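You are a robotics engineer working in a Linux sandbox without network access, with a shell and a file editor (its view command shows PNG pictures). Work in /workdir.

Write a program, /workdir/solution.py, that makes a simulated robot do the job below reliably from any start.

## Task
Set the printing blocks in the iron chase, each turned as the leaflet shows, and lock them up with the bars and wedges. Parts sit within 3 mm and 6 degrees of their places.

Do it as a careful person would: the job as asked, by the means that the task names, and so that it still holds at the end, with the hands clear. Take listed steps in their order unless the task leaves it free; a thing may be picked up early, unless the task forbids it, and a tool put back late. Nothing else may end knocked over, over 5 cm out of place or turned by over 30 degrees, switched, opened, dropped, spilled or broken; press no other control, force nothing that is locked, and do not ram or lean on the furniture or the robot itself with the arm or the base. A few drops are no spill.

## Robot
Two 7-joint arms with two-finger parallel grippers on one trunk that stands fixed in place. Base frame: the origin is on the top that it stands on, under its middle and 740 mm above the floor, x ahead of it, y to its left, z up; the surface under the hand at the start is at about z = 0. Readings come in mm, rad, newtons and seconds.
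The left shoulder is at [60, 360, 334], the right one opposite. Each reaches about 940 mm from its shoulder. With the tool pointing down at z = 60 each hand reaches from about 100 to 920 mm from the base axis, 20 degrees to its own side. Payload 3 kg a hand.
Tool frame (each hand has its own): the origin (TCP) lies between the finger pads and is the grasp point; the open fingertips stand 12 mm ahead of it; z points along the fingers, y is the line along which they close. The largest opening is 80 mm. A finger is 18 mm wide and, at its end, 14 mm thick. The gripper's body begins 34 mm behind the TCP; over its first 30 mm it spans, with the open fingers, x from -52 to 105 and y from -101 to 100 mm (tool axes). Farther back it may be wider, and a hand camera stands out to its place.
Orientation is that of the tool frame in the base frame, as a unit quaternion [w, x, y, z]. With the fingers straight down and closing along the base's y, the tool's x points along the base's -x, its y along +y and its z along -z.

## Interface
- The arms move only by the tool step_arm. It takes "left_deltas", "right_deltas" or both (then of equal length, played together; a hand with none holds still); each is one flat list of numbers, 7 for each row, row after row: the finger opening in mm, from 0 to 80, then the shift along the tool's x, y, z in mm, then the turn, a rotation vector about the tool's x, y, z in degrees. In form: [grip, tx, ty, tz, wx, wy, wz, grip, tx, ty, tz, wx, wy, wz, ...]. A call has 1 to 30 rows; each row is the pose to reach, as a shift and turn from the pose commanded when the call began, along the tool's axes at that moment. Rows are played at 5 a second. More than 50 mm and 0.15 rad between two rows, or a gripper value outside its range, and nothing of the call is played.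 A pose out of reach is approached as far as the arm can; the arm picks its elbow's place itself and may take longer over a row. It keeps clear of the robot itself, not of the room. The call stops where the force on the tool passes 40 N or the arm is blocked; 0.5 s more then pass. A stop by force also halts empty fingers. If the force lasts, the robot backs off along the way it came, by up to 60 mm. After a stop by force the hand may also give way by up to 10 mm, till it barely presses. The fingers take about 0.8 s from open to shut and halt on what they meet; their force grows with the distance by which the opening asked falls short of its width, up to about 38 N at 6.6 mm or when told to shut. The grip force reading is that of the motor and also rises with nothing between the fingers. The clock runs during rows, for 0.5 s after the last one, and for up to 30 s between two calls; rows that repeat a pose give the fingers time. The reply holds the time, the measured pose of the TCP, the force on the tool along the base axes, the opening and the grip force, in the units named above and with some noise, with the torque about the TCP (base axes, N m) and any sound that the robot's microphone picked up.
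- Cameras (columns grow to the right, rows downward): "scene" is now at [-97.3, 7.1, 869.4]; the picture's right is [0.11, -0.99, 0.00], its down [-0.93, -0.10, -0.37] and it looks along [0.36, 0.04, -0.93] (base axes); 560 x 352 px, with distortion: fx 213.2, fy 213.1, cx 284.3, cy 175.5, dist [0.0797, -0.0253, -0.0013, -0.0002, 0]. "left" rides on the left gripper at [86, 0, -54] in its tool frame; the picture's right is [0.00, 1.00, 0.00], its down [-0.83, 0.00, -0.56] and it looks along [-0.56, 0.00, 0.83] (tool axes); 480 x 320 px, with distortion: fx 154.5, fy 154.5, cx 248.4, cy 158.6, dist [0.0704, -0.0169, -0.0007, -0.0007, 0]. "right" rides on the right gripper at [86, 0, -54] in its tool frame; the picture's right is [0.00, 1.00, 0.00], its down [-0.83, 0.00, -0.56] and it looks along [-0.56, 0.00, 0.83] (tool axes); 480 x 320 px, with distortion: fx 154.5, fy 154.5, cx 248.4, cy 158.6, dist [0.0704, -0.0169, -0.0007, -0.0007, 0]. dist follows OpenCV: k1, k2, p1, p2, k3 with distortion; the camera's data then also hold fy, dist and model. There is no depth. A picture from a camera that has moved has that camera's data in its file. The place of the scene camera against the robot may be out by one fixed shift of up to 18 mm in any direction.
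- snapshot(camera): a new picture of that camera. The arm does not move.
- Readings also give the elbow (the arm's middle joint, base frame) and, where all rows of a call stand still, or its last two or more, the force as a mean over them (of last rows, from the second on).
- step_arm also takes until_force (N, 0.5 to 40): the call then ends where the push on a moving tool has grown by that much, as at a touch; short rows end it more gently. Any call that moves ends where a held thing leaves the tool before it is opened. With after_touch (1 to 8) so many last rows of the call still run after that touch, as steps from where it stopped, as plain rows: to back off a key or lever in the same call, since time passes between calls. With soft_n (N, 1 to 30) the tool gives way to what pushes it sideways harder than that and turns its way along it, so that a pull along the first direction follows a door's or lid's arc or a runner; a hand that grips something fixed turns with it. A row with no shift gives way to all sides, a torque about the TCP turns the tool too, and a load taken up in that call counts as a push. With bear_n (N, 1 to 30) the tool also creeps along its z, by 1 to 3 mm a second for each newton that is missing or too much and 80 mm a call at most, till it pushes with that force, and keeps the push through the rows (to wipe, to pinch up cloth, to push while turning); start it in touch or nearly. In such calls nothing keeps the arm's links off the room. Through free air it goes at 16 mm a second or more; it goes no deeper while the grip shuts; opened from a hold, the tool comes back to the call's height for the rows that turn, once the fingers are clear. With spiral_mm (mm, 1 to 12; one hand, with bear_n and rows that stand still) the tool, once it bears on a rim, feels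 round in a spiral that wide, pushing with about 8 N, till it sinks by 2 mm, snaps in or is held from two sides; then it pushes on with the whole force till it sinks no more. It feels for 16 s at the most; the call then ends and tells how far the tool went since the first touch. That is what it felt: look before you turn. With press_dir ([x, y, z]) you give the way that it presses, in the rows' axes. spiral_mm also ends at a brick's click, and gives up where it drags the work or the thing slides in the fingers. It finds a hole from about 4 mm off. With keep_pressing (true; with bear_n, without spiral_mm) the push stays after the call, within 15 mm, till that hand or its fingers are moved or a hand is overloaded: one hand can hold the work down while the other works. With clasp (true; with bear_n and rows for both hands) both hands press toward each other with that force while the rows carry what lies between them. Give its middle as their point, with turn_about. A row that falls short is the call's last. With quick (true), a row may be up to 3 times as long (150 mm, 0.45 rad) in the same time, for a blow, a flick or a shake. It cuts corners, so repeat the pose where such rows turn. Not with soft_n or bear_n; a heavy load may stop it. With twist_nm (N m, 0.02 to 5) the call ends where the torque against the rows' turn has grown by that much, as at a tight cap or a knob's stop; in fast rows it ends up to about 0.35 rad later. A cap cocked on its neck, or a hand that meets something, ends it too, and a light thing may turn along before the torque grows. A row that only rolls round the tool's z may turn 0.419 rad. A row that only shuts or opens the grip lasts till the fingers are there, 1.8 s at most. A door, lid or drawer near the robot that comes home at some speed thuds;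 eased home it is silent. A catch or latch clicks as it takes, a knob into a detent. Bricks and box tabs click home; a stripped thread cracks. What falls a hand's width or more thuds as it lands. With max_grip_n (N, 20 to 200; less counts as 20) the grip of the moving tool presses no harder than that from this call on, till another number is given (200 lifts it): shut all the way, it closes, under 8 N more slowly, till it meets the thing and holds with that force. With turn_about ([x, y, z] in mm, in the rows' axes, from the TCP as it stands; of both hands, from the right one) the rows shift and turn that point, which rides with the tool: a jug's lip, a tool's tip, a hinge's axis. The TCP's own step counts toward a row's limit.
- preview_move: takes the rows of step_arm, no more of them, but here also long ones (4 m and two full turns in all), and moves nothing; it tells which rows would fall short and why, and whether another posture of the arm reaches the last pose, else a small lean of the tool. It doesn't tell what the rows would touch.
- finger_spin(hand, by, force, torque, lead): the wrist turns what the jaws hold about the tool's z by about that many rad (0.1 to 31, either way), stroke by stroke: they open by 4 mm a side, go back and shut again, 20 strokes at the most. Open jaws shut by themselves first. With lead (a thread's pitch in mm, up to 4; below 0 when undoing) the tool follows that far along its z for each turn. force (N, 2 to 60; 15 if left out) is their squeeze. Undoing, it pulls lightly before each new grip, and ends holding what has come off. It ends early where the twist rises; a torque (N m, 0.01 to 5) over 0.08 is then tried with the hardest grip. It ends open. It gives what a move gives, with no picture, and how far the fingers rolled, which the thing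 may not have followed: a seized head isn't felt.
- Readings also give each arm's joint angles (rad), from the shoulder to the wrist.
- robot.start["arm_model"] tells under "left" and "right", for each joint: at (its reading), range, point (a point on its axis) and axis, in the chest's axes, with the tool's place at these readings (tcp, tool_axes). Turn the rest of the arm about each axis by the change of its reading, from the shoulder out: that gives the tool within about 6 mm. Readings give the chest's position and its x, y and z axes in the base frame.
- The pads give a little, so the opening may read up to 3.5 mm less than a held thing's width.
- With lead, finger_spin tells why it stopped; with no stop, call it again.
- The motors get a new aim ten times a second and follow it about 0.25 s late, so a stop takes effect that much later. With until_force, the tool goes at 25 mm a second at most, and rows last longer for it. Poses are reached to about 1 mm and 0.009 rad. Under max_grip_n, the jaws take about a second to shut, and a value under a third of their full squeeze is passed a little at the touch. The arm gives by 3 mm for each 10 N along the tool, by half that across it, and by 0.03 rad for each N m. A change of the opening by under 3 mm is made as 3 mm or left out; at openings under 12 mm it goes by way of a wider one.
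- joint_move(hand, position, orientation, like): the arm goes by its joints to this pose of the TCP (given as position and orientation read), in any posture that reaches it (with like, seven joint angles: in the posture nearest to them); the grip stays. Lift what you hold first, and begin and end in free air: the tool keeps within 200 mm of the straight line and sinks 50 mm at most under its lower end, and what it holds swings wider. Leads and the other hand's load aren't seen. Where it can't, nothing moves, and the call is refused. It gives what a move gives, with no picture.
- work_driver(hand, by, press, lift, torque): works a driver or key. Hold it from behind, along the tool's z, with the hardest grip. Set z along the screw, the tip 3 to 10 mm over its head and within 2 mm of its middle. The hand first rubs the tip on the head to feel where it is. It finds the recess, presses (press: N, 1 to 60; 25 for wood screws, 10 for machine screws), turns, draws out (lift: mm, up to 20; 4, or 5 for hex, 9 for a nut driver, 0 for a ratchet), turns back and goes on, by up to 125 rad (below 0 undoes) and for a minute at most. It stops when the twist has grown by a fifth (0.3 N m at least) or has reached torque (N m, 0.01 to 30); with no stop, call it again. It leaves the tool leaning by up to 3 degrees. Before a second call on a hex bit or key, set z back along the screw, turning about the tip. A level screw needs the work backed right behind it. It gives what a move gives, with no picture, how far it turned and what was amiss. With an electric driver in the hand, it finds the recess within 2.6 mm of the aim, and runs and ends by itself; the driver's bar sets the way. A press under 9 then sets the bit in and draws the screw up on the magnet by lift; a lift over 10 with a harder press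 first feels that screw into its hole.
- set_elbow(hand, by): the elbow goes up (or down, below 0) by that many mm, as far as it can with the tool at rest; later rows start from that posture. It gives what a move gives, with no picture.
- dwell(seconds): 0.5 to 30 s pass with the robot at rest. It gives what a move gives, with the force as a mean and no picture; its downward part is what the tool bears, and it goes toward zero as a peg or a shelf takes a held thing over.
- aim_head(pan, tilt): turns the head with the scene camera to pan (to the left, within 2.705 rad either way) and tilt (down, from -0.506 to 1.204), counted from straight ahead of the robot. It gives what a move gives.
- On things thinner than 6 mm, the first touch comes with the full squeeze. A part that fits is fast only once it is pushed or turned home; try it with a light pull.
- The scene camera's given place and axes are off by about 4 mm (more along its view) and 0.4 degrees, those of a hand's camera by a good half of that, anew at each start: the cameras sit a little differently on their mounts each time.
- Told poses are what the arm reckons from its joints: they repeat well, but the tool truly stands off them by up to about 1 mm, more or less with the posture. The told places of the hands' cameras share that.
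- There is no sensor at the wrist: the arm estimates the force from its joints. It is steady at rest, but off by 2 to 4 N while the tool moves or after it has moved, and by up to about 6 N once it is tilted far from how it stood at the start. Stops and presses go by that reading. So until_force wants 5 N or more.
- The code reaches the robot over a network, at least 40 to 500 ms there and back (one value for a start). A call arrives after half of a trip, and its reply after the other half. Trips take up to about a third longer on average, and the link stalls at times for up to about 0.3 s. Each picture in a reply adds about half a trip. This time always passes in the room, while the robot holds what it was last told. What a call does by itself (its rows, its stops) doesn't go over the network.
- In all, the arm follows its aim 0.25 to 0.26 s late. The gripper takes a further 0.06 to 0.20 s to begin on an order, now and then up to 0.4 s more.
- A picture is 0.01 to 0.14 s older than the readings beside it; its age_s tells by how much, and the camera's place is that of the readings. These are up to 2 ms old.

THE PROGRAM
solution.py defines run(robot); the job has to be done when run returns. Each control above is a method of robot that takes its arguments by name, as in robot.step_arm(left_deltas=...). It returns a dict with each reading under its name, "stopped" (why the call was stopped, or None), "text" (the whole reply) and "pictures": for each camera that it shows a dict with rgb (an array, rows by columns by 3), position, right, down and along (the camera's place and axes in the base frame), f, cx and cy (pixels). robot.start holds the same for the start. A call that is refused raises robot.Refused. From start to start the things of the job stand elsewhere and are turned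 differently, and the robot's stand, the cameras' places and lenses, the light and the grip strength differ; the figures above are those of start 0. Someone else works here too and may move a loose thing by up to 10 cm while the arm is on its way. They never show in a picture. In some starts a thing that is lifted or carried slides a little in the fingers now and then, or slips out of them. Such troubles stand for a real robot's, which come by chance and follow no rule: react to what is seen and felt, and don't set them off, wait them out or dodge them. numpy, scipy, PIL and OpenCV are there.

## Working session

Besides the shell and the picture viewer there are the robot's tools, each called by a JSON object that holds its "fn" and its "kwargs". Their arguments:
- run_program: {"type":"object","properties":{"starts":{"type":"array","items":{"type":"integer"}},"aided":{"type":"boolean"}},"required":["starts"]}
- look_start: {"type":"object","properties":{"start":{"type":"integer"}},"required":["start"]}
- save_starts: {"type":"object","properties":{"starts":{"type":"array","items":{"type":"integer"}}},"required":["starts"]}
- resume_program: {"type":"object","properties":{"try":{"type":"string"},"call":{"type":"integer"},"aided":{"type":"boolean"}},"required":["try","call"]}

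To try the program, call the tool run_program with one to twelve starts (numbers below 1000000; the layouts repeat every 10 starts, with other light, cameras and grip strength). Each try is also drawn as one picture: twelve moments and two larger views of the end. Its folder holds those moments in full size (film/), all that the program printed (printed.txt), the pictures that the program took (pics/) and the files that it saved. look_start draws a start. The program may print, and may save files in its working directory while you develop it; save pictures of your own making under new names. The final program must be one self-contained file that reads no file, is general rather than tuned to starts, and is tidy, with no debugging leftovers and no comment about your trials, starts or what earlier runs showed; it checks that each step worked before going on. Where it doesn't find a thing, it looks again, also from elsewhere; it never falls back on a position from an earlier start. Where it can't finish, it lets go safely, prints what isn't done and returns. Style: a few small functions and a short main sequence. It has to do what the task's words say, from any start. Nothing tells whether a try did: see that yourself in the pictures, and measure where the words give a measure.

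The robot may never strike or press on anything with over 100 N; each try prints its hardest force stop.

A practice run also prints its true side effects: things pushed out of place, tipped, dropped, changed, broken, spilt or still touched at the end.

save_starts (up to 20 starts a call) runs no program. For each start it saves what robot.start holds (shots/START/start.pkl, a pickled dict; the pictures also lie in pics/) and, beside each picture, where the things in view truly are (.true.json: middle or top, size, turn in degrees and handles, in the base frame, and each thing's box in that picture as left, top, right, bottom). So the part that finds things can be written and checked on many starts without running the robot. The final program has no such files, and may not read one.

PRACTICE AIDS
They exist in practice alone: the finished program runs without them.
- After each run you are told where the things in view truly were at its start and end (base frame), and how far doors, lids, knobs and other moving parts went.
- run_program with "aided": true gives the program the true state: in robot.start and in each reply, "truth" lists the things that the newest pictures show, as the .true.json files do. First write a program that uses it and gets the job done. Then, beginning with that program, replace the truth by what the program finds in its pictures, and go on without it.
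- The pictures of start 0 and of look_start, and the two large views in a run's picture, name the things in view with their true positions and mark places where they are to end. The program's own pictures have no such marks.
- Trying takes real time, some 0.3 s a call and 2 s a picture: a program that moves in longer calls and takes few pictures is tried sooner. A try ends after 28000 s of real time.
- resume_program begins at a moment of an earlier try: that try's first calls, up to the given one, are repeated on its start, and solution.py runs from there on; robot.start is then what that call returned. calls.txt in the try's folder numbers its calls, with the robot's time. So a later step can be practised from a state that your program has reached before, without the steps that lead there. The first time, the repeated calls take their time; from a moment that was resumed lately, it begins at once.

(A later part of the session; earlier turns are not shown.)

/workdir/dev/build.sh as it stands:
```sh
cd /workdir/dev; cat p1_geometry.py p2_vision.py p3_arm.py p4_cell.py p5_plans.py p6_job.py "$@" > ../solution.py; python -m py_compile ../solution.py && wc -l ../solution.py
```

```bash
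cd /workdir; cat dev/p5_plans.py dev/p6_job.py
```

```text
# ---------------------------------------------------------------- plans

TIP, TILTS = 12, (0, 15, -15, 30, 45, -30, 53, 58)
DEPTHS = {"wedge": 10, **dict.fromkeys(BARS, 7), **dict.fromkeys(BLOCKS, 13)}
BAR_HOLDS = {"short bar": (0, -45, 45), "long bar": (-28, 28, -80, 80)}

# An arm takes a part with the tool at grip (in the part's frame) to the goal pose, in these postures above both.
Carry = namedtuple("Carry", "arm part grip goal start end")
# An arm draws a part over the table: pinched, or with shut fingertips on its top if the opening is 0.
Drag = namedtuple("Drag", "arm part grip opening goal start")


def goal_for(arm, part, place):
    return Part(place.kind, arm.chase @ place.pose).nearest_alike(part.pose)


def belongs(cell, part, place):
    return part.kind == place.kind and close(part.pose, goal_for(cell, part, place), 32, 15)


def unfilled(cell, kinds):
    return [place for place in PLACES
            if place.kind in kinds and not any(belongs(cell, part, place) for part in cell.laid)]


def grips(kind, tilts, holds=None, every=90):
    """Poses of the tool, in a part's frame, that hold it by its upper part."""
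    shifts, turns = (BAR_HOLDS[kind][:holds], (0, 180)) if kind in BARS else ([0], range(0, 360, every))
    for tilt, shift, turn in product(tilts, shifts, turns):
        (_, width, height), lean = SIZES[kind], np.sin(np.radians(tilt))
        tip = frame(shift + .22 * width * lean, 0, height / 2 - DEPTHS[kind] + 5 * abs(lean), pitch=tilt)
        yield frame(yaw=turn) @ tip @ DOWN @ frame(z=-TIP)


def touch(kind, x=0, turn=0, tilt=0):
    """The pose of the tool, in a part's frame, with the shut fingertips (or their low edge) on its top."""
    return frame(x, 0, SIZES[kind][2] / 2, turn, tilt) @ DOWN @ frame(7 * np.sign(tilt), 0, -TIP)


def open_for(part, grip):
    return round(2 * np.abs(grip[:3, 1]) @ part.half) + 12


def reach(cell, arm, part, tool, opening, onward=(), **options):
    """The posture above a part from which the tool gets to this pose at it and to the onward ones; or None."""
    poses = [above(tool), above(tool, 20), tool, *onward]
    return cell.posture(arm, poses, finger_balls(opening), cell.boxes(part), **options)


def homeward(kind):
    """Along which of the chase's axes a part is pushed against its neighbours."""
    return np.array({"wedge": (0, 0), "long bar": (1, 0)}.get(kind, (1, 1)))


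def landings(cell, arm, place, grip):
    """Poses for a part beside its place that leave room for the fingers, each with the posture above it."""
    for pose in place.poses_alike():
        closing = np.round(np.abs((pose @ grip)[:2, 1]))
        if place.kind == "wedge" and closing @ np.abs(place.pose[:2, 0]) > .5:
            continue
        short_of = homeward(place.kind) * np.where(closing, 18.5, 6)
        over_rim = max(RIM + 1.3 + TIP - (pose @ grip)[2, 3], 0)
        goal = arm.chase @ frame(*-short_of, over_rim) @ pose
        tools = [above(goal @ grip), raised(arm.chase @ pose @ grip, TIP), goal @ grip]
        end = cell.posture(arm, tools, NO_BALLS, cell.boxes())
        if end is not None:
            yield goal, end


def carries_to(cell, place, part, pose):
    """The ways to take a part, were it at this pose, straight to its place."""
    for arm, grip in product(cell.arms, grips(part.kind, [0], 1)):
        start = reach(cell, arm, part, pose @ grip, open_for(part, grip))
        if start is not None:
            yield from (Carry(arm, part, grip, goal, start, end) for goal, end in landings(cell, arm, place, grip))


def effort(cell, carry):
    """How awkward a carry is: strained postures, much turning, little room for the fingers."""
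    fingers = finger_balls(open_for(carry.part, carry.grip))
    centres = apply(carry.part.pose @ carry.grip, fingers[:, :3])
    tight = max(15 - min(box.distance(centres).min() - 4 for box in cell.boxes(carry.part)), 0)
    awkward = cell.awkwardness(carry.arm, carry.start) + cell.awkwardness(carry.arm, carry.end)
    return awkward + .1 * np.abs(carry.end - carry.start).sum() + .15 * tight


def leeway(cell, part, pose):
    """How far a part at this pose is from the chase and from all else."""
    outline = apply(pose, grid(np.linspace(-1, 1, 11), [-1, 0, 1], [0]) * part.half)
    boxes = [box for box in cell.boxes(part) if not isinstance(box, Fence)] + [Box(cell.chase, (*2 * OUTER, 60))]
    return min(box.distance(outline).min() for box in boxes)


def crowds(part, other):
    """Whether a part lies so near another that it may be in the way of a leaning hand."""
    return part.distance(other.pose[:3, 3]) < 150


def pick_ups(cell, part, pose):
    """The arms, grips and postures above it with which a part at this pose can be picked up."""
    for grip, arm in product(grips(part.kind, TILTS), cell.arms):
        start = reach(cell, arm, part, pose @ grip, open_for(part, grip))
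        if start is not None:
            yield arm, grip, start


def handovers(cell, part, shunned):
    """Free spots on the table from which a part can be taken to a place of its kind, nearest ones first."""
    place = next((place for place in unfilled(cell, [part.kind]) + PLACES if place.kind == part.kind))
    spots = grid(np.arange(130, 480, 35), cell.chase[1, 3] + np.arange(-420, 421, 35))
    for x, y in sorted(spots, key=lambda spot: np.linalg.norm(spot - part.pose[:2, 3])):
        for pose in frame(x, y, part.half[2], np.array([0, 90])):
            around = [frame(dx, dy) @ pose for dx, dy in ((-25, -25), (-25, 25), (15, 0))]
            if leeway(cell, part, pose) > 25 and not any(crowds(Part(part.kind, pose), other) for other in shunned):
                if all(any(carries_to(cell, place, part, near)) for near in around):
                    yield pose


def ferries(cell, part, shunned=()):
    """The ways to take a part to a spot from which it can be taken to its place, away from the shunned parts."""
    options = list(pick_ups(cell, part, part.pose))
    options.sort(key=lambda way: cell.awkwardness(way[0], way[2]) + 3 * way[1][2, 2])
    turns = (0, 180) if part.kind in BARS else (0, 90, 180, 270)
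    for some in filter(None, (options[:2], options[2:])):
        for spot in handovers(cell, part, shunned):
            for (arm, grip, start), turn in product(some, turns):
                goal = spot @ frame(yaw=turn)
                end = reach(cell, arm, part, goal @ grip, open_for(part, grip), margin=5)
                if end is not None and cell.awkwardness(arm, end) < 3:
                    yield Carry(arm, part, grip, goal, start, end)


def pinches(part):
    """Shallow grips at any angle to a part's sides, each with its opening."""
    return [(raised(grip, 4), open_for(part, grip)) for grip in grips(part.kind, TILTS, every=10)]


def touches(part):
    """Poses of the shut fingertips on a part's top, each with the opening 0."""
    ways = product(TILTS, BAR_HOLDS.get(part.kind, [0]), range(0, 360, 10))
    return [(touch(part.kind, x, turn, tilt), 0) for tilt, x, turn in ways]


def drags(cell, part, holds):
    """The ways to draw a part that can't be picked up, by one of these holds, to where it can."""
    margin, ways = min(leeway(cell, part, part.pose) - 1, 5), []
    for mm, angle in product((40, 70, 110), np.radians(np.arange(0, 360, 30))):
        way = np.linspace(part.pose, frame(mm * np.cos(angle), mm * np.sin(angle)) @ part.pose, 7)
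        if all(leeway(cell, part, pose) > margin for pose in way[1:]) and leeway(cell, part, way[-1]) > 15:
            if any(cell.awkwardness(arm, start) < 2.5 for arm, _, start in pick_ups(cell, part, way[-1])):
                ways.append(way)
    for grip, opening in holds:
        starts = [(arm, reach(cell, arm, part, part.pose @ grip, opening)) for arm in cell.arms]
        starts = [(arm, start) for arm, start in starts if start is not None]
        for (arm, start), way in product(sorted(starts, key=lambda one: cell.awkwardness(*one)), ways):
            onward = [*way[2::2] @ grip, above(way[-1] @ grip)]
            if reach(cell, arm, part, part.pose @ grip, opening, onward, guess=start) is not None:
                yield Drag(arm, part, grip, opening, way[-1], start)


def steps(cell, place):
    """The ways to get a loose part to this place or at least nearer to it, best ones first."""
    strays = [part for part in cell.loose if cell.in_chase(part.pose, 25)]
    parts = strays or [part for part in cell.loose if part.kind == place.kind]
    direct = [way for part in parts if part.kind == place.kind for way in carries_to(cell, place, part, part.pose)]
    yield from sorted(direct, key=lambda carry: effort(cell, carry))
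    for part in parts:
        yield from ferries(cell, part)
    for part in parts:
        yield from drags(cell, part, pinches(part))
    for part, other in product(parts, cell.loose):
        if other is not part and crowds(other, part):
            yield from ferries(cell, other, parts)
    for part in parts:
        yield from drags(cell, part, touches(part))


# ---------------------------------------------------------------- handling

def look_at(cell, arm, part, mm=8):
    """Brings the poses of a part under the hand and of its loose neighbours up to date."""
    view = arm.view()
    debug_view(arm, 'look', part, None, view)
    nearby = [other for other in cell.loose if other is not part and other.distance(arm.pose()[:3, 3]) < 130]
    for one in [part] + nearby:
        seen = measure([view], one.kind, one.pose, cell.boxes(one), (mm, mm, 0, 4 if one.kind in BARS else 12, 0, 0))
        log("  look", one.kind, np.r_[difference(one.pose, seen.pose)][[0, 1, 5]], "rating %.2f" % seen.rating, on=one is part)
        if seen.rating > 1:
            one.pose = seen.pose
        elif one is part:
            raise Lost(part, "is not where it was")


def approach(cell, arm, part, grip, opening, start):
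    """Takes the hand above a part, and looks where exactly it lies and whether there is still room to get at it."""
    arm.set_grip(opening)
    cell.travel(arm, start)
    try:
        look_at(cell, arm, part)
        if reach(cell, arm, part, part.pose @ grip, opening, margin=0, guess=arm.read("joint angles")) is None:
            raise Trouble(f"there is no room to get at the {part.kind} this way")
    except Trouble:
        cell.failed.append((arm, arm.pose()))
        raise


def lower(cell, arm, pose, short=2):
    """Goes down along the fingers to a pose; if something is in the way, goes up again and remembers it."""
    high = above(pose, arm.pose()[2, 3] - pose[2, 3])
    arm.move(high)
    arm.move(pose, until_force=10)
    log("  lower", np.r_[difference(pose, arm.pose())], str(arm.readings["stopped"])[:16])
    if not close(arm.pose(), pose, 2 + short, 3):
        arm.move(high)
        cell.failed.append((arm, above(pose)))
        raise Trouble("something is in the way")


def let_go(arm, part):
    arm.held = None
    arm.set_grip(max(SIZES[part.kind][1], arm.read("opening")) + 5)
    arm.move(above(arm.pose()))


def pick_up(cell, arm, part, grip, start):
    approach(cell, arm, part, grip, open_for(part, grip), start)
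    lower(cell, arm, part.pose @ grip)
    arm.set_grip(0)
    log("  grip", arm.read("opening"), arm.read("grasp_force"))
    if not arm.holds(part):
        let_go(arm, part)
        raise Lost(part, "did not come between the fingers")
    arm.held = part
    arm.move(raised(arm.pose(), 3), above(arm.pose()))


def thread_in(cell, arm, grip, goal):
    """Dips one end of the long bar into the chase and feels for the wall; returns its pose between the walls."""
    lower(cell, arm, goal @ frame(-4, 0, 5, pitch=4) @ grip, 5)
    arm.move(goal @ frame(5, 0, 5, pitch=4) @ grip, speed=5, until_force=7)
    along = (inv(goal) @ arm.pose() @ inv(grip))[0, 3]
    log("  wall at", along, str(arm.readings["stopped"])[:16], arm.read("contact_force"))
    return goal @ frame(along - .8)


def set_down(cell, arm, grip, goal, end):
    part = arm.held
    cell.travel(arm, end, load_balls(part, inv(grip)))
    if part.kind not in BLOCKS: debug_view(arm, 'held', part, grip)
    if part.kind == "long bar" and cell.in_chase(goal):
        goal = thread_in(cell, arm, grip, goal)
    lower(cell, arm, goal @ grip, 7)
    let_go(arm, part)
    part.pose = goal.copy()


def put_back(cell, arm, grip, start):
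    """Sets the held part down where it came from, or else gently where it is."""
    part = arm.held
    try:
        set_down(cell, arm, grip, part.pose, start)
    finally:
        if arm.held:
            arm.move(raised(arm.pose(), TIP - arm.pose()[2, 3]), until_force=8)
            part.pose = arm.pose() @ inv(grip)
            let_go(arm, part)


def carry(cell, arm, part, grip, goal, start, end):
    """Takes a part to the goal; if that fails, puts it back."""
    pick_up(cell, arm, part, grip, start)
    try:
        set_down(cell, arm, grip, goal, end)
    finally:
        if arm.held:
            put_back(cell, arm, grip, start)


def bear_on(arm, tool, mm):
    """Sets the shut fingertips down at a pose and aims so many mm deeper; returns how far over the pose they stay."""
    arm.move(above(tool, arm.pose()[2, 3] - tool[2, 3]))
    arm.move(raised(tool, 3), until_force=10)
    arm.move(raised(arm.pose(), -3 - mm), speed=10, until_force=26)
    log("  bear", np.r_[difference(tool, arm.pose())], str(arm.readings["stopped"])[:16], arm.read("contact_force"))
    return arm.pose()[2, 3] - tool[2, 3]


def draw(arm, part, grip, poses, speed):
    """Bears on a part's top and takes it along through these poses; returns how far it stands proud."""
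    proud = bear_on(arm, part.pose @ grip, 2.7)
    arm.move(*[raised(pose @ grip, proud) for pose in poses], speed=speed, until_force=20)
    log("  draw", np.r_[difference(poses[-1] @ grip, arm.pose())], str(arm.readings["stopped"])[:16], arm.read("contact_force"))
    moved = arm.pose() @ inv(grip)
    part.pose = frame(*moved[:2, 3], part.pose[2, 3], heading(moved))
    arm.move(raised(arm.pose(), 6), above(raised(arm.pose(), 3)))
    return proud


def shove(arm, part, grip, goal):
    """Feels for the rim behind a bar, then pushes the bar to the goal with the fingertips just clear of the rim."""
    tool = part.pose @ grip @ frame(3.5)
    proud = bear_on(arm, tool, 2)
    arm.move(raised(arm.pose(), proud + 2.5), speed=10)
    arm.move(raised(goal @ grip @ frame(-1.5), arm.pose()[2, 3] - tool[2, 3]), speed=10, until_force=12)
    log("  shove", np.r_[difference(goal @ grip, arm.pose())], str(arm.readings["stopped"])[:16], arm.read("contact_force"))
    part.pose = goal @ frame(*difference(goal @ grip, arm.pose())[0][0] * grip[:2, 0])
    back = arm.pose() @ frame(2.5)
    arm.move(back, above(back))
    return proud


def drag(cell, arm, part, grip, opening, goal, start):
    shift = goal @ inv(part.pose)
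    approach(cell, arm, part, grip, opening, start)
    if opening:
        lower(cell, arm, part.pose @ grip)
        arm.set_grip(0)
        log("  pinch", arm.read("opening"), arm.read("grasp_force"))
        arm.move(raised(arm.pose(), 2), raised(shift @ arm.pose(), 2), until_force=15)
        part.pose = shift @ part.pose
        let_go(arm, part)
    else:
        draw(arm, part, grip, [shift @ part.pose], 8)
    look_at(cell, arm, part, 16)


def working_poses(place):
    """Where the shut fingertips work on a part at this place: on its top, or behind a bar with the camera outside."""
    if place.kind not in BARS:
        return [place.pose @ touch(place.kind, turn=turn) for turn in (0, 90, 180, 270)]
    x, y = place.pose[:2, 1] * np.sign(place.pose[:2, 1].sum())
    return [frame(*place.pose[:2, 3] - (16 * x, 16 * y), RIM, 90 * y) @ DOWN @ frame(z=-TIP)]


def go_above(cell, part, place):
    """Takes the nearest hand that can work a part into its place above it; returns the arm and the tool's pose on it."""
    alike = place.nearest_alike(inv(cell.chase) @ part.pose)
    ways = product(cell.arms, [inv(alike) @ tool for tool in working_poses(place)])
    for arm, grip in sorted(ways, key=lambda way: np.linalg.norm(np.r_[difference(way[0].pose(), part.pose @ way[1])])):
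        tools = [above(part.pose @ grip), part.pose @ grip, goal_for(arm, part, place) @ grip]
        q = cell.posture(arm, tools, NO_BALLS, cell.boxes(part), margin=0)
        if q is not None:
            arm.set_grip(0)
            cell.travel(arm, q)
            return arm, grip
    raise Trouble(f"no hand gets above the {part.kind}")


def slide_home(cell, part, place):
    """Slides a block or bar that lies beside its place till it is seen to sit there."""
    part.pose[2, 3] = place.pose[2, 3]
    arm, grip = go_above(cell, part, place)
    goal, toward = goal_for(arm, part, place), arm.chase[:2, :2] @ homeward(part.kind)
    proud = 0
    for tolerance in (1.5, 1.5, 2, 2.5):
        look_at(cell, arm, part)
        log("  off", np.r_[difference(goal, part.pose)][[0, 1, 5]])
        # The short bar goes the rest of its way lengthwise when the long one is pushed against its end.
        lengthwise = frame(difference(goal, part.pose)[0][0] * (part.kind in BARS))
        if proud < 2 and close(part.pose, goal @ lengthwise, tolerance, 2.5):
            return
        if part.kind in BLOCKS:
            proud = draw(arm, part, grip, [frame(*toward * mm) @ goal for mm in (-1, 2.2)], 20)
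        else:
            proud = shove(arm, part, grip, goal)
    raise Trouble(f"the {part.kind} does not go home")


def press_home(cell, part, place):
    """Presses a wedge down, and feels that it stands on the chase's floor: it only gets that deep in its notch."""
    arm, grip = go_above(cell, part, place)
    part.pose = goal_for(arm, part, place)
    proud = bear_on(arm, part.pose @ grip, 8)
    arm.move(above(part.pose @ grip, HOVER + 8))
    if abs(proud) > 1.5:
        raise Lost(part, "does not go home")


# ---------------------------------------------------------------- the job's sequence

def advance(cell, place):
    """Does the next step toward filling a place; True once it is filled."""
    for part in cell.loose:
        if belongs(cell, part, place):
            (press_home if part.kind == "wedge" else slide_home)(cell, part, place)
            cell.loose.remove(part)
            cell.laid.append(part)
            return True
    step = next(steps(cell, place), None)
    if step is None:
        cell.failed.clear()
        cell.search(cell.chase[1, 3])
        raise Trouble(f"no {place.kind} can be reached")
    log(type(step).__name__, step.arm.hand, step.part.kind, step.part.pose[:2, 3], "->", step.goal[:3, 3], "tilt %.0f" % np.degrees(np.arccos(-step.grip[2, 2])), "t", cell.readings["time"])
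    (carry if isinstance(step, Carry) else drag)(cell, *step)
    return False


def fill(cell, place):
    """Gets a part of the right kind to sit at this place."""
    for _ in range(16):
        try:
            if advance(cell, place):
                return
        except Trouble as trouble:
            print(f"Trying again: {trouble}.")
            if isinstance(trouble, Lost):
                cell.loose.remove(trouble.part)
                cell.search(trouble.part.pose[1, 3])
    raise Trouble(f"a {place.kind} could not be set")


def sits(cell, view, part):
    """Whether a view shows a laid part at its place."""
    goal = next(goal_for(view, part, place) for place in PLACES if belongs(cell, part, place))
    seen = measure([view], part.kind, goal, cell.boxes(part), (3, 3, 0, 4, 0, 0))
    log("inspect", part.kind, np.r_[difference(goal, seen.pose)][[0, 1, 5]], "%.2f" % seen.rating, on=not (seen.rating > 1 and close(seen.pose, goal, 1.7, 3)))
    return seen.rating > 1 and close(seen.pose, goal, 2.5, 4)


def inspect(cell):
    """Looks at the laid parts from above, from one side after another; those not seen at their places count as loose."""
    doubtful = list(cell.laid)
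    for turn, first in product((0, 90, -90, 180), cell.laid):
        view = first in doubtful and cell.view_from(frame(*first.pose[:2, 3], 130, turn) @ frame(40) @ DOWN)
        if view:
            doubtful = [part for part in doubtful if not sits(cell, view, part)]
    cell.laid = [part for part in cell.laid if part not in doubtful]
    cell.loose += doubtful


def run(robot):
    cell = Cell(robot)
    try:
        survey(cell)
        for kinds in (BLOCKS, BLOCKS + BARS, tuple(SIZES)):
            for place in unfilled(cell, kinds):
                fill(cell, place)
            inspect(cell)
            for place in unfilled(cell, kinds):
                fill(cell, place)
    except Trouble as trouble:
        print(f"Not done: {trouble}. Still to set: {', '.join(place.kind for place in unfilled(cell, SIZES))}.")
    for arm in cell.arms:
        with suppress(Trouble):
            cell.swing(arm, arm.chain.parked(cell.chase[:3, 3]))
```

```bash
cd /workdir; cat dev/log.py dev/resume.py dev/args.py dev/x2.py dev/t20.py dev/ed.py dev/show.sh; ls runs
```

```text
import pickle
np.set_printoptions(precision=1, suppress=True, linewidth=170)
import builtins
def log(*a, on=True):
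    if on:
        with open('log.txt', 'a') as f: builtins.print(*a, file=f)
def print(*a):
    log(*a); builtins.print(*a)
_note = Arm.note
def note(self, reply):
    if reply['stopped'] and 'limit' in reply['stopped'] or reply['stopped'] and 'joint' in reply['text'][:60]: log('   !!', reply['time'], reply['stopped'][:110])
    return _note(self, reply)
Arm.note = note
COUNT = [0]
def debug_view(arm, name, part, grip, view=None):
    if part.kind in BLOCKS: return
    view = view or arm.view(); COUNT[0] += 1
    pickle.dump(dict(picture=view.lens, tool=view.tool, opening=arm.read("opening"), mount=arm.mount, chase=arm.chase, kind=part.kind, pose=part.pose.copy(), grip=grip, hand=arm.hand),
                open(f"view_{COUNT[0]:02d}_{name}_{part.kind.replace(' ', '_')}.pkl", "wb"))

import copy, glob
_fill = fill
def fill(cell, place):
    state = {k: v for k, v in vars(cell).items() if k not in ('robot', 'arms', 'readings', 'failed')}
    state['armstate'] = [(a.grip, a.mount, a.chase) for a in cell.arms]
    def plain(o):
        if isinstance(o, Part): return ('Part', o.kind, o.pose, o.rating)
        if isinstance(o, Box): return ('Box', o.pose, o.half * 2)
        return [plain(x) for x in o] if isinstance(o, list) else o
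    pickle.dump(({k: plain(v) for k, v in state.items()}, {k: v for k, v in cell.readings.items() if k not in ('pictures', 'truth')}), open('state_%07.1f_%02d.pkl' % (cell.readings['time'], len(cell.laid)), 'wb'))
    return _fill(cell, place)

def restore(robot, folder):
    now = robot.start['time']
    f = min(glob.glob(f'/workdir/runs/{folder}/state_*'), key=lambda f: abs(float(f.split('state_')[1][:7]) - now))
    state, readings = pickle.load(open(f, 'rb')); print('state', f[-20:], 'now', now)
    for k in readings: robot.start.setdefault(k, readings[k])
    cell = Cell(robot)
    def rich(o):
        if isinstance(o, tuple) and isinstance(o[0], str):
            if o[0] == 'Box': return Box(o[1], o[2])
            p = Part(o[1], o[2]); p.rating = o[3]; return p
        return [rich(x) for x in o] if isinstance(o, list) else o
    for a, s in zip(cell.arms, state.pop('armstate')): a.grip, a.mount, a.chase = s
    for k, v in state.items(): setattr(cell, k, rich(v))
    return cell

def talk(robot):
    jm, pm = robot.joint_move, robot.preview_move
    def joint_move(**k):
        try: return jm(**k)
        except robot.Refused as e: print('   refused', np.array(k['position']), str(e)[:150]); raise
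    def preview_move(**k):
        r = pm(**k); print('   preview', r['text'][:330].replace('\n', ' ')); return r
    robot.joint_move, robot.preview_move = joint_move, preview_move

def run(robot):
    cell = restore(robot, FOLDER)
    if TALK: talk(robot)
    try:
        for kinds in (BLOCKS, BLOCKS + BARS, tuple(SIZES)):
            if not unfilled(cell, kinds): continue
            for place in unfilled(cell, kinds): fill(cell, place)
            inspect(cell)
            for place in unfilled(cell, kinds): fill(cell, place)
    except Trouble as t: print('Not done', t)
    for arm in cell.arms: cell.swing(arm, arm.chain.parked(cell.chase[:3, 3]))
FOLDER='019_start0'; TALK=1

def dump_views(views, name, cell, part, truth):
    pickle.dump(dict(views=[(v.lens, v.tool, 0, next(a.mount for a in cell.arms if a.chase is v.chase), v.chase) for v in views], kind=part.kind, truth=truth,
                     parts=[(p.kind, p.pose) for p in cell.loose + cell.laid if p is not part], chase=cell.chase, laid=len(cell.laid)), open(name + '.pkl', 'wb'))

def drop(cell, part, goal, name):
    for arm, grip, start in pick_ups(cell, part, part.pose):
        for turn in (0, 90, 180, 270):
            g = goal @ frame(yaw=turn if part.kind not in BARS else 2 * turn)
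            end = cell.posture(arm, [above(g @ grip), g @ grip], NO_BALLS, cell.boxes(part))
            if end is not None: break
        else: continue
        break
    else:
        print('cannot', name); return
    pick_up(cell, arm, part, grip, start)
    cell.travel(arm, end, load_balls(part, inv(grip)))
    arm.move(g @ grip)
    let_go(arm, part)
    arm.set_grip(0)
    part.pose = g
    dump_views(cell.views_around(g[:3, 3]), name, cell, part, g)
    print(name, part.kind, g[:3, 3])

def run(robot):
    cell = restore(robot, '025_start8')
    def near(kind, x, y): return min((p for p in cell.loose if p.kind == kind), key=lambda p: np.hypot(*(p.pose[:2, 3] - (x, y))))
    c = cell.chase
    todo = [(near('wave', 437, -150), c @ frame(-20, -140, 46, 10), 'rim_wave'),
            (near('petal', 441, -8), frame(303, -163 + 33, 60, 25), 'block_petal'),
            (near('ring', 164, -74), frame(264 + 5, -286 - 3, 50, 40), 'top_ring'),
            (near('leaf', 312, 390), c @ frame(10, 98, 50, 0), 'inrim_leaf'),
            (near('wave', 455, 94), frame(428 - 36, 380 - 5, 70, 15), 'block_wave'),
            (near('short bar', 521, -235), c @ frame(-130, -20, 45, 10), 'rim_short'),
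            (near('long bar', 374, 454), c @ frame(60, -20, 60, 35), 'rim_long'),
            (near('wedge', 440, 240), frame(200, 0, 62, 20), 'flat_wedge'),
            (near('wedge', 395, -220), c @ frame(-110, 70, 62, 0), 'rim_wedge')]
    for t in todo:
        try: drop(cell, *t)
        except Trouble as e: print(t[2], e)
    cell.overview(100, 34)
import sys,glob; sys.path.insert(0,'/workdir/dev')
from views import *
def loadset(f):
    d=pickle.load(open(f,'rb')); d['V']=[View(*v) for v in d['views']]
    ch=d['chase']; rims=[]
    for side,(dx,dy) in product((-1,1),np.eye(2)):
        middle,thick=side*(INNER+OUTER)/2,OUTER-INNER
        rims.append(Box(ch@frame(dx*middle[0],dy*middle[1],RIM/2),(*np.where([dx,dy],thick,2*OUTER),RIM)))
    d['rim']=rims; d['known']=[Part(*p) for p in d['parts']]
    return d
def sheet(sets,poses=None):
    rows=[]
    for i,d in enumerate(sets):
        row=[]
        for v in d['V']:
            s=3; im=cv2.resize(v.lens['rgb'][...,::-1].copy(),None,fx=s,fy=s,interpolation=cv2.INTER_CUBIC)
            if poses and poses[i] is not None: draw_box(im,v,d['kind'],poses[i],s,(0,255,0))
            w=(260,150) if d['kind'] in BARS else (130,75)
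            c=(v.pixels(np.r_[d['truth'][:2,3],20][None])[0]*s).astype(int)
            row.append(cv2.resize(cv2.getRectSubPix(im,(2*w[0],2*w[1]),tuple(map(float,c))),(260,150),interpolation=cv2.INTER_AREA))
        rows.append(np.hstack(row+[0*row[0]]*(4-len(row))))
    cv2.imwrite('/workdir/v/a.png',np.vstack(rows))
if __name__=='__main__':
    fs=sys.argv[1:]; print(fs); sheet([loadset(f) for f in fs])
def sub(f,a,b):
    f='/workdir/dev/'+f; s=open(f).read(); assert s.count(a)==1,(f,a,s.count(a)); open(f,'w').write(s.replace(a,b))
def between(f,a,b,new):
    f='/workdir/dev/'+f; s=open(f).read(); i=s.index(a); j=s.index(b,i) if b else len(s); open(f,'w').write(s[:i]+new+s[j:])
# brief log of a run: troubles and the non-block part
for d in "$@"; do echo "== $d"; grep -n -B${B:-3} "Trying\|Not done" /workdir/runs/$d/printed.txt | cut -c1-125 | tr -s ' ' | head -${N:-40}; done
002_start1
003_start0
004_start0
005_start0
006_start1
006_start2
006_start3
006_start4
006_start5
006_start6
006_start7
006_start8
006_start9
007_start2
008_start0
009_start0
009_start6
010_start6
011_start6
012_start6
013_start6
014_start0
014_start6
015_start0
016_start0
017_start0
018_start0
019_start0
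020_start0
021_start0
022_start1
022_start3
022_start4
022_start7
023_start4
024_start4
025_start10
025_start2
025_start5
025_start6
025_start8
025_start9
026_start8
```

```bash
cd /workdir; sh dev/build.sh log.py
```

```text
1389 ../solution.py
```

{"fn": "run_program", "kwargs": {"starts": [11,13,14,15,17,20]}}

```text
start 11: the program ran to its end; ended at 931 s after 574 calls; force stops 1, the hardest at 40 N; side effects: none; picture: runs/027_start11/film.png
truly, at the start (base frame, mm): green leaf block middle [175.0, 246.0, 14.0], turned 81.0 degrees; red petal block middle [260.0, -225.0, 14.0], turned -23.0 degrees; red petal block middle [290.0, 314.0, 14.0], turned 34.0 degrees; green leaf block middle [36.0, -212.0, 14.0], turned -45.0 degrees; purple ring block middle [148.0, -244.0, 14.0], turned -151.0 degrees; red petal block middle [340.0, -120.0, 14.0], turned 47.0 degrees; purple ring block middle [444.0, 252.0, 14.0], turned 59.0 degrees; blue wave block middle [305.0, 469.0, 14.0], turned 94.0 degrees; blue wave block middle [368.0, -320.0, 14.0], turned -106.0 degrees; blue wave block middle [462.0, 10.0, 14.0], turned 170.0 degrees; blue wave block middle [453.0, 115.0, 14.0], turned -89.0 degrees; short locking bar middle [473.0, -111.0, 7.0], turned 51.0 degrees; long locking bar middle [434.0, 443.0, 7.0], turned 85.0 degrees; brown wedge middle [111.0, -61.0, 13.0], turned 130.0 degrees; brown wedge middle [343.0, -241.0, 13.0], turned -63.0 degrees; brown wedge middle [93.0, 21.0, 13.0], turned 24.0 degrees
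truly, at the end (base frame, mm): green leaf block middle [371.0, 43.0, 20.0], turned 0.0 degrees; red petal block middle [326.0, 133.0, 20.0], turned 0.0 degrees; red petal block middle [371.0, 133.0, 20.0], turned -90.0 degrees; green leaf block middle [371.0, 178.0, 20.0], turned 0.0 degrees; purple ring block middle [326.0, 43.0, 20.0], turned -180.0 degrees; red petal block middle [326.0, 88.0, 20.0], turned 90.0 degrees; red petal block middle [371.0, 88.0, 20.0], turned -180.0 degrees; purple ring block middle [326.0, 178.0, 20.0], turned 90.0 degrees; blue wave block middle [281.0, 43.0, 20.0], turned -90.0 degrees; blue wave block middle [281.0, 88.0, 20.0], turned -90.0 degrees; blue wave block middle [281.0, 133.0, 20.0], turned -90.0 degrees; blue wave block middle [281.0, 178.0, 20.0], turned -90.0 degrees; short locking bar middle [326.0, 13.0, 13.0], turned 0.0 degrees; long locking bar middle [252.0, 90.0, 13.0], turned -90.0 degrees; brown wedge middle [229.0, 155.0, 19.0], turned -180.0 degrees; brown wedge middle [229.0, 65.0, 19.0], turned -90.0 degrees
Trying again: a leaf slipped out of the fingers.
Trying again: a petal slipped out of the fingers.
Trying again: a wave is not where it was.

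start 13: the program ran to its end; ended at 1176 s after 652 calls; force stops 0; side effects: none; picture: runs/027_start13/film.png
truly, at the start (base frame, mm): green leaf block middle [283.0, 482.0, 14.0], turned 97.0 degrees; red petal block middle [273.0, -55.0, 14.0], turned 124.0 degrees; red petal block middle [276.0, 588.0, 14.0], turned 113.0 degrees; green leaf block middle [132.0, 245.0, 14.0], turned 92.0 degrees; purple ring block middle [9.0, -161.0, 14.0], turned -62.0 degrees; red petal block middle [136.0, 43.0, 14.0], turned 152.0 degrees; purple ring block middle [379.0, 416.0, 14.0], turned 90.0 degrees; blue wave block middle [379.0, 493.0, 14.0], turned 41.0 degrees; blue wave block middle [262.0, -141.0, 14.0], turned -4.0 degrees; blue wave block middle [193.0, -34.0, 14.0], turned 76.0 degrees; blue wave block middle [377.0, 572.0, 14.0], turned 31.0 degrees; short locking bar middle [409.0, -79.0, 7.0], turned 90.0 degrees; long locking bar middle [442.0, 228.0, 7.0], turned 81.0 degrees; brown wedge middle [323.0, 18.0, 13.0], turned -103.0 degrees; brown wedge middle [121.0, -131.0, 13.0], turned 12.0 degrees; brown wedge middle [452.0, 46.0, 13.0], turned -108.0 degrees
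truly, at the end (base frame, mm): green leaf block middle [371.0, 278.0, 20.0], turned 0.0 degrees; red petal block middle [371.0, 233.0, 20.0], turned -90.0 degrees; red petal block middle [371.0, 188.0, 20.0], turned -180.0 degrees; green leaf block middle [371.0, 143.0, 20.0], turned -180.0 degrees; purple ring block middle [326.0, 278.0, 20.0], turned -90.0 degrees; red petal block middle [326.0, 233.0, 20.0], turned 0.0 degrees; red petal block middle [326.0, 188.0, 20.0], turned 90.0 degrees; purple ring block middle [326.0, 143.0, 20.0], turned 0.0 degrees; blue wave block middle [281.0, 143.0, 20.0], turned -90.0 degrees; blue wave block middle [281.0, 233.0, 20.0], turned -90.0 degrees; blue wave block middle [281.0, 278.0, 20.0], turned -90.0 degrees; blue wave block middle [281.0, 188.0, 20.0], turned -90.0 degrees; short locking bar middle [326.0, 113.0, 13.0], turned -180.0 degrees; long locking bar middle [252.0, 190.0, 13.0], turned 90.0 degrees; brown wedge middle [229.0, 165.0, 19.0], turned 0.0 degrees; brown wedge middle [326.0, 91.0, 19.0], turned 180.0 degrees
Trying again: a petal slipped out of the fingers.
Trying again: a wave slipped out of the fingers.
Trying again: a wave slipped out of the fingers.
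Trying again: a long bar is not where it was.
Trying again: there is no room to get at the long bar this way.

start 14: the program ran to its end; ended at 4513 s after 1745 calls; force stops 0; side effects: none; picture: runs/027_start14/film.png
truly, at the start (base frame, mm): green leaf block middle [461.0, 322.0, 14.0], turned -51.0 degrees; red petal block middle [470.0, 15.0, 14.0], turned -97.0 degrees; red petal block middle [180.0, 360.0, 14.0], turned 124.0 degrees; green leaf block middle [382.0, -223.0, 14.0], turned 176.0 degrees; purple ring block middle [150.0, -101.0, 14.0], turned 141.0 degrees; red petal block middle [242.0, 475.0, 14.0], turned 70.0 degrees; red petal block middle [91.0, 175.0, 14.0], turned -40.0 degrees; purple ring block middle [50.0, 546.0, 14.0], turned 93.0 degrees; blue wave block middle [302.0, 349.0, 14.0], turned -16.0 degrees; blue wave block middle [215.0, -189.0, 14.0], turned 1.0 degrees; blue wave block middle [469.0, -173.0, 14.0], turned -97.0 degrees; blue wave block middle [173.0, 279.0, 14.0], turned 104.0 degrees; short locking bar middle [384.0, -101.0, 7.0], turned -88.0 degrees; long locking bar middle [383.0, 502.0, 7.0], turned -81.0 degrees; brown wedge middle [464.0, 92.0, 13.0], turned -152.0 degrees; brown wedge middle [456.0, 194.0, 13.0], turned 87.0 degrees
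truly, at the end (base frame, mm): green leaf block middle [371.0, 142.0, 20.0], turned 0.0 degrees; red petal block middle [372.0, 232.0, 20.0], turned -90.0 degrees; red petal block middle [302.0, 429.0, 14.0], turned 132.0 degrees; green leaf block middle [371.0, 277.0, 20.0], turned 180.0 degrees; purple ring block middle [326.0, 277.0, 20.0], turned 180.0 degrees; red petal block middle [326.0, 231.0, 20.0], turned 0.0 degrees; red petal block middle [371.0, 187.0, 20.0], turned 180.0 degrees; purple ring block middle [50.0, 546.0, 14.0], turned 93.0 degrees; blue wave block middle [302.0, 349.0, 14.0], turned -16.0 degrees; blue wave block middle [215.0, -189.0, 14.0], turned 1.0 degrees; blue wave block middle [469.0, -173.0, 14.0], turned -97.0 degrees; blue wave block middle [173.0, 279.0, 14.0], turned 104.0 degrees; short locking bar middle [384.0, -101.0, 7.0], turned -88.0 degrees; long locking bar middle [383.0, 502.0, 7.0], turned -81.0 degrees; brown wedge middle [464.0, 92.0, 13.0], turned -152.0 degrees; brown wedge middle [456.0, 194.0, 13.0], turned 87.0 degrees
Trying again: a leaf is not where it was.
Trying again: a petal slipped out of the fingers.
Trying again: no petal can be reached.
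Trying again: no petal can be reached.
Trying again: no petal can be reached.
Trying again: no petal can be reached.
Trying again: no petal can be reached.
Trying again: no petal can be reached.
Trying again: no petal can be reached.
Trying again: no petal can be reached.
Trying again: no petal can be reached.
Trying again: no petal can be reached.
Trying again: no petal can be reached.
Trying again: no petal can be reached.
Trying again: no petal can be reached.
Trying again: no petal can be reached.
Trying again: no petal can be reached.
Not done: a petal could not be set. Still to set: petal, ring, wave, wave, wave, wave, short bar, long bar, wedge, wedge, wedge.

start 15: the program ran to its end; ended at 866 s after 490 calls; force stops 1, the hardest at 50 N; side effects: none; picture: runs/027_start15/film.png
truly, at the start (base frame, mm): green leaf block middle [161.0, 81.0, 14.0], turned -95.0 degrees; red petal block middle [300.0, -409.0, 14.0], turned 180.0 degrees; red petal block middle [194.0, 248.0, 14.0], turned 173.0 degrees; green leaf block middle [444.0, -224.0, 14.0], turned -5.0 degrees; purple ring block middle [228.0, -264.0, 14.0], turned 88.0 degrees; red petal block middle [442.0, -106.0, 14.0], turned 116.0 degrees; red petal block middle [458.0, -550.0, 14.0], turned 88.0 degrees; purple ring block middle [319.0, 78.0, 14.0], turned -19.0 degrees; blue wave block middle [359.0, 367.0, 14.0], turned -19.0 degrees; blue wave block middle [70.0, -142.0, 14.0], turned -172.0 degrees; blue wave block middle [239.0, 116.0, 14.0], turned 52.0 degrees; short locking bar middle [362.0, -302.0, 7.0], turned 115.0 degrees; long locking bar middle [455.0, 54.0, 7.0], turned -93.0 degrees; brown wedge middle [417.0, -465.0, 13.0], turned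 -20.0 degrees; brown wedge middle [96.0, -205.0, 13.0], turned 5.0 degrees; brown wedge middle [293.0, -505.0, 13.0], turned 161.0 degrees
truly, at the end (base frame, mm): green leaf block middle [372.0, -157.0, 20.0], turned -180.0 degrees; red petal block middle [327.0, -112.0, 20.0], turned 90.0 degrees; red petal block middle [327.0, -67.0, 20.0], turned 0.0 degrees; green leaf block middle [372.0, -22.0, 20.0], turned 0.0 degrees; purple ring block middle [327.0, -157.0, 20.0], turned 90.0 degrees; red petal block middle [372.0, -112.0, 20.0], turned -180.0 degrees; red petal block middle [372.0, -67.0, 20.0], turned -90.0 degrees; purple ring block middle [327.0, -22.0, 20.0], turned 0.0 degrees; blue wave block middle [282.0, -67.0, 20.0], turned -90.0 degrees; blue wave block middle [282.0, -158.0, 20.0], turned -90.0 degrees; blue wave block middle [282.0, -113.0, 20.0], turned -90.0 degrees; blue wave block middle [282.0, -22.0, 20.0], turned -90.0 degrees; short locking bar middle [326.0, -187.0, 13.0], turned -180.0 degrees; long locking bar middle [252.0, -110.0, 13.0], turned 90.0 degrees; brown wedge middle [228.0, -46.0, 19.0], turned 90.0 degrees; brown wedge middle [327.0, -209.0, 19.0], turned 0.0 degrees

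start 17: the program ran to its end; ended at 1074 s after 628 calls; force stops 4, the hardest at 40 N; side effects: none; picture: runs/027_start17/film.png
truly, at the start (base frame, mm): green leaf block middle [164.0, 189.0, 14.0], turned -35.0 degrees; red petal block middle [239.0, -361.0, 14.0], turned -29.0 degrees; red petal block middle [134.0, 21.0, 14.0], turned 132.0 degrees; green leaf block middle [341.0, -256.0, 14.0], turned 96.0 degrees; purple ring block middle [201.0, -262.0, 14.0], turned 70.0 degrees; red petal block middle [438.0, 95.0, 14.0], turned -174.0 degrees; red petal block middle [104.0, -66.0, 14.0], turned 70.0 degrees; purple ring block middle [325.0, 159.0, 14.0], turned -63.0 degrees; blue wave block middle [408.0, 191.0, 14.0], turned -77.0 degrees; blue wave block middle [262.0, -433.0, 14.0], turned 180.0 degrees; blue wave block middle [200.0, -170.0, 14.0], turned -84.0 degrees; blue wave block middle [216.0, 329.0, 14.0], turned -153.0 degrees; short locking bar middle [497.0, 31.0, 7.0], turned -87.0 degrees; long locking bar middle [270.0, 405.0, 7.0], turned -172.0 degrees; brown wedge middle [515.0, -442.0, 13.0], turned 51.0 degrees; brown wedge middle [438.0, -170.0, 13.0], turned 19.0 degrees
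truly, at the end (base frame, mm): green leaf block middle [371.0, 78.0, 20.0], turned -90.0 degrees; red petal block middle [372.0, -12.0, 20.0], turned -180.0 degrees; red petal block middle [327.0, -12.0, 20.0], turned 90.0 degrees; green leaf block middle [372.0, -57.0, 20.0], turned 90.0 degrees; purple ring block middle [327.0, -57.0, 20.0], turned 90.0 degrees; red petal block middle [371.0, 33.0, 20.0], turned -90.0 degrees; red petal block middle [326.0, 33.0, 20.0], turned 0.0 degrees; purple ring block middle [326.0, 78.0, 20.0], turned -90.0 degrees; blue wave block middle [281.0, 78.0, 20.0], turned -90.0 degrees; blue wave block middle [282.0, -57.0, 20.0], turned -90.0 degrees; blue wave block middle [281.0, 33.0, 20.0], turned -90.0 degrees; blue wave block middle [282.0, -12.0, 20.0], turned -90.0 degrees; short locking bar middle [326.0, -87.0, 13.0], turned 180.0 degrees; long locking bar middle [252.0, -10.0, 13.0], turned -90.0 degrees; brown wedge middle [229.0, 55.0, 19.0], turned -180.0 degrees; brown wedge middle [326.0, -110.0, 19.0], turned 0.0 degrees
Trying again: a petal slipped out of the fingers.
Trying again: a wave is not where it was.
Trying again: a short bar is not where it was.

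start 20: the program ran to its end; ended at 961 s after 536 calls; force stops 1, the hardest at 40 N; side effects: none; picture: runs/027_start20/film.png
truly, at the start (base frame, mm): green leaf block middle [407.0, 393.0, 14.0], turned -132.0 degrees; red petal block middle [497.0, -308.0, 14.0], turned -100.0 degrees; red petal block middle [24.0, 199.0, 14.0], turned -13.0 degrees; green leaf block middle [120.0, -73.0, 14.0], turned 20.0 degrees; purple ring block middle [203.0, -173.0, 14.0], turned 117.0 degrees; red petal block middle [103.0, 154.0, 14.0], turned 142.0 degrees; red petal block middle [251.0, -264.0, 14.0], turned -37.0 degrees; blue wave block middle [336.0, 561.0, 14.0], turned -88.0 degrees; blue wave block middle [453.0, -142.0, 14.0], turned 13.0 degrees; blue wave block middle [232.0, -57.0, 14.0], turned 17.0 degrees; blue wave block middle [218.0, 369.0, 14.0], turned -4.0 degrees; short locking bar middle [303.0, -157.0, 7.0], turned -133.0 degrees; long locking bar middle [355.0, 470.0, 7.0], turned 174.0 degrees; brown wedge middle [403.0, 298.0, 13.0], turned 17.0 degrees; brown wedge middle [457.0, 105.0, 13.0], turned 99.0 degrees; brown wedge middle [128.0, -259.0, 13.0], turned -157.0 degrees
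truly, at the end (base frame, mm): green leaf block middle [371.0, 228.0, 20.0], turned -180.0 degrees; red petal block middle [371.0, 183.0, 20.0], turned -90.0 degrees; red petal block middle [326.0, 138.0, 20.0], turned 90.0 degrees; green leaf block middle [371.0, 93.0, 20.0], turned 0.0 degrees; purple ring block middle [326.0, 228.0, 20.0], turned -180.0 degrees; red petal block middle [326.0, 183.0, 20.0], turned 0.0 degrees; red petal block middle [371.0, 138.0, 20.0], turned -180.0 degrees; purple ring block middle [326.0, 93.0, 20.0], turned -90.0 degrees; blue wave block middle [281.0, 138.0, 20.0], turned -90.0 degrees; blue wave block middle [281.0, 228.0, 20.0], turned -90.0 degrees; blue wave block middle [281.0, 183.0, 20.0], turned -90.0 degrees; blue wave block middle [281.0, 93.0, 20.0], turned -90.0 degrees; short locking bar middle [326.0, 63.0, 13.0], turned 180.0 degrees; long locking bar middle [252.0, 139.0, 13.0], turned -90.0 degrees; brown wedge middle [229.0, 115.0, 19.0], turned 90.0 degrees; brown wedge middle [229.0, 205.0, 19.0], turned 89.0 degrees
```

```bash
cd /workdir; grep -n "Trying" runs/027_start14/log.txt | head -4; n=$(grep -n "slipped" runs/027_start14/log.txt | head -1 | cut -d: -f1); sed -n "$((n-8)),$((n+4))p" runs/027_start14/log.txt | cut -c1-170; ls runs/027_start14/*.pkl; grep -h '!!' runs/027_*/log.txt | head -20
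```

```text
3:Trying again: a leaf is not where it was.
88:Trying again: a petal slipped out of the fingers.
89:Trying again: no petal can be reached.
90:Trying again: no petal can be reached.
  bear [-0.  -0.2 -0.3 -0.  -0.1 -0.1] None [-0.7 -0.7  5.5]
  draw [-0.5  0.4 -0.2  0.   0.   0.2] None [-1.  -3.1  6.4]
  look petal [ 2.6 -2.1 -0.2] rating 1.37
  off [ 0.8 -0.4 -0.4]
Carry left petal [180.7 361.1] -> [445. 575.  14.] tilt 53 t 358.6
  look petal [-2.4 -1.4 -0.2] rating 1.36
  lower [ 0.4  0.3 -0.7 -0.  -0.1 -0.2] None
  grip 44.2 38.9
Trying again: a petal slipped out of the fingers.
Trying again: no petal can be reached.
Trying again: no petal can be reached.
Trying again: no petal can be reached.
Trying again: no petal can be reached.
runs/027_start14/state_00061.9_00.pkl
runs/027_start14/state_00139.8_01.pkl
runs/027_start14/state_00169.8_02.pkl
runs/027_start14/state_00201.3_03.pkl
runs/027_start14/state_00233.2_04.pkl
runs/027_start14/state_00292.7_05.pkl
runs/027_start14/state_00358.6_06.pkl
   !! 276.4 stopped in row 3 (right hand): the force on the tool passed its limit at 40 N (the readings are from after the
   !! 489.2 stopped in row 8 (right hand): the force on the tool passed its limit at 50 N (the readings are from after the
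   !! 366.8 stopped in row 3 (right hand): the force on the tool passed its limit at 40 N (the readings are from after the
   !! 435.4 stopped in row 7 (right hand): the force on the tool passed its limit at 40 N (the readings are from after the
   !! 752.2 stopped in row 4 (right hand): the force on the tool passed its limit at 40 N (the readings are from after the
   !! 762.1 stopped in row 3 (right hand): the force on the tool passed its limit at 40 N (the readings are from after the
   !! 882.0 stopped in row 5 (right hand): the force on the tool passed its limit at 40 N (the readings are from after the
```

View /workdir/runs/027_start14/film.png

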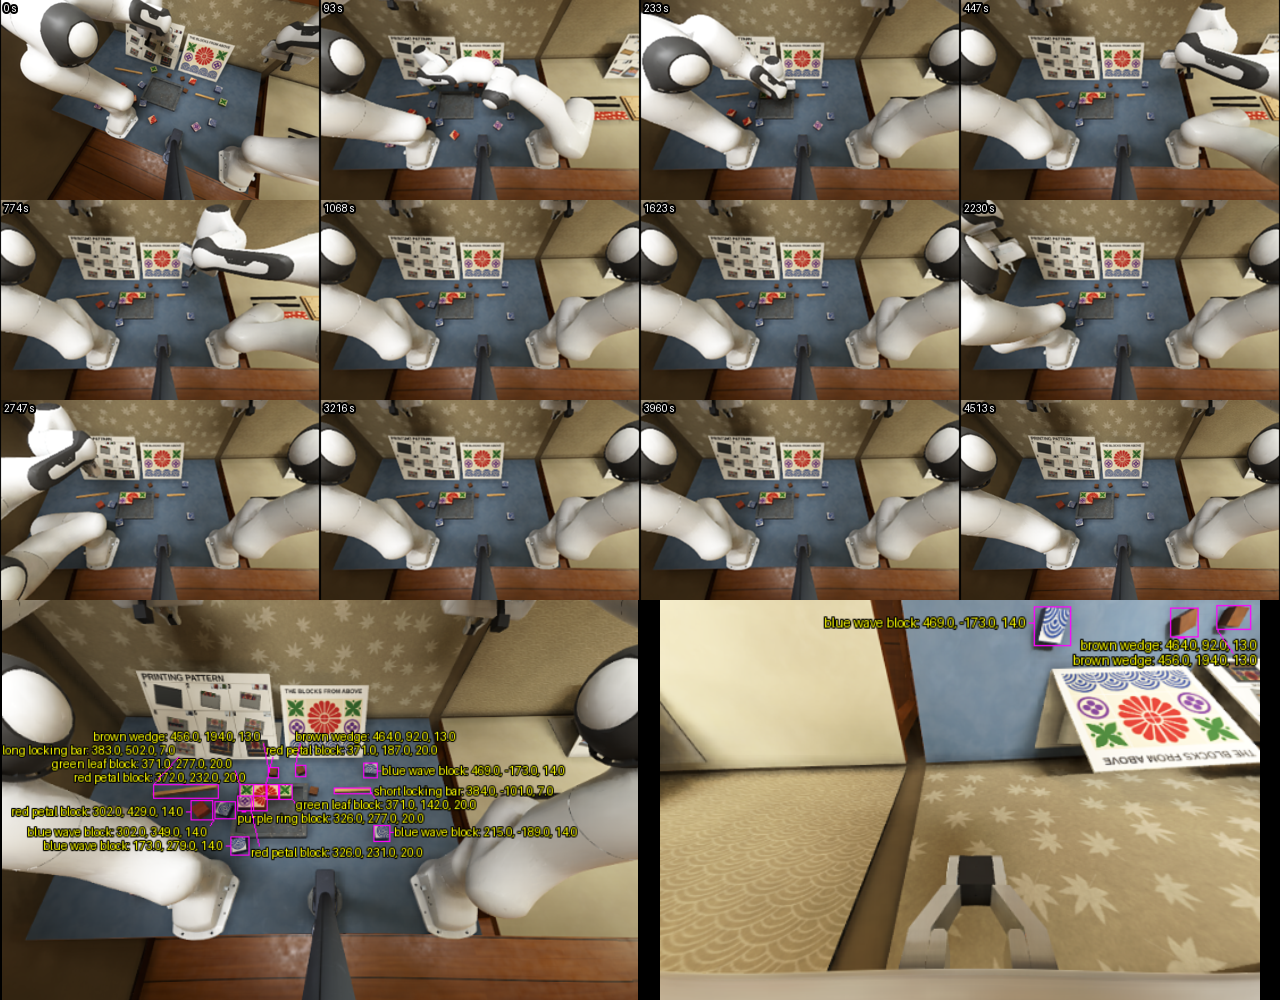

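```bash
cd /workdir; head -3 runs/027_start14/calls.txt | cut -c1-300; awk '{ if ($0 ~ / 3[5-9][0-9]\.[0-9]| 40[0-9]\.[0-9]/) print }' runs/027_start14/calls.txt | cut -c1-210 | head -40; ls runs/027_start14 | head -30; grep -n -B6 slipped runs/022_start4/printed.txt | cut -c1-120 | head -30
```

```text
1 1.4 s step_arm
2 2.7 s step_arm
3 4.0 s aim_head
199 350.0 s step_arm
200 350.8 s joint_move
201 350.8 s snapshot
202 351.7 s step_arm
203 354.1 s step_arm
204 355.3 s step_arm
205 357.3 s step_arm
206 358.6 s step_arm
207 358.7 s snapshot
208 363.1 s step_arm
209 366.4 s joint_move
210 369.7 s joint_move
211 369.8 s snapshot
212 370.7 s step_arm
213 374.6 s step_arm
214 375.9 s step_arm
215 377.9 s step_arm
216 379.6 s joint_move
217 381.6 s joint_move
218 381.7 s snapshot
219 386.3 s joint_move
220 386.4 s snapshot
221 391.1 s joint_move
222 391.1 s snapshot
223 395.3 s joint_move
224 395.4 s snapshot
225 400.7 s joint_move
226 401.0 s snapshot
227 405.7 s joint_move
228 405.8 s snapshot
calls.txt
film
film.png
log.txt
pics
printed.txt
solution.py
state_00061.9_00.pkl
state_00139.8_01.pkl
state_00169.8_02.pkl
state_00201.3_03.pkl
state_00233.2_04.pkl
state_00292.7_05.pkl
state_00358.6_06.pkl
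59-  look ring [-1.   0.8  0.1] rating 1.43
60-  home [-0.   0.4  0.3]
61-Carry left petal [242.1 474.2] -> [130.  154.3  14. ] tilt 30 t 281.1
62-  look petal [-0.4  0.5  0. ] rating 1.28
63-  lower [ 0.6 -0.2  0.3 -0.2  0.1 -0. ] None
64-  grip 44.4 29.3
65:Trying again: a petal slipped out of the fingers.
--
140-  look wave [ 0.1 -0.4  0.2] rating 1.41
141-  home [-0.6 -0.2 -0.2]
142-Carry left wave [ 215.  -188.7] -> [305.  -90.7  14. ] tilt 0 t 845.6
143-  look wave [-0.1 -0.4 -0. ] rating 1.38
144-  lower [-0.4  0.5  0.3 -0.1 -0.   0.2] None
145-  grip 44.4 28.7
146:Trying again: a wave slipped out of the fingers.
```

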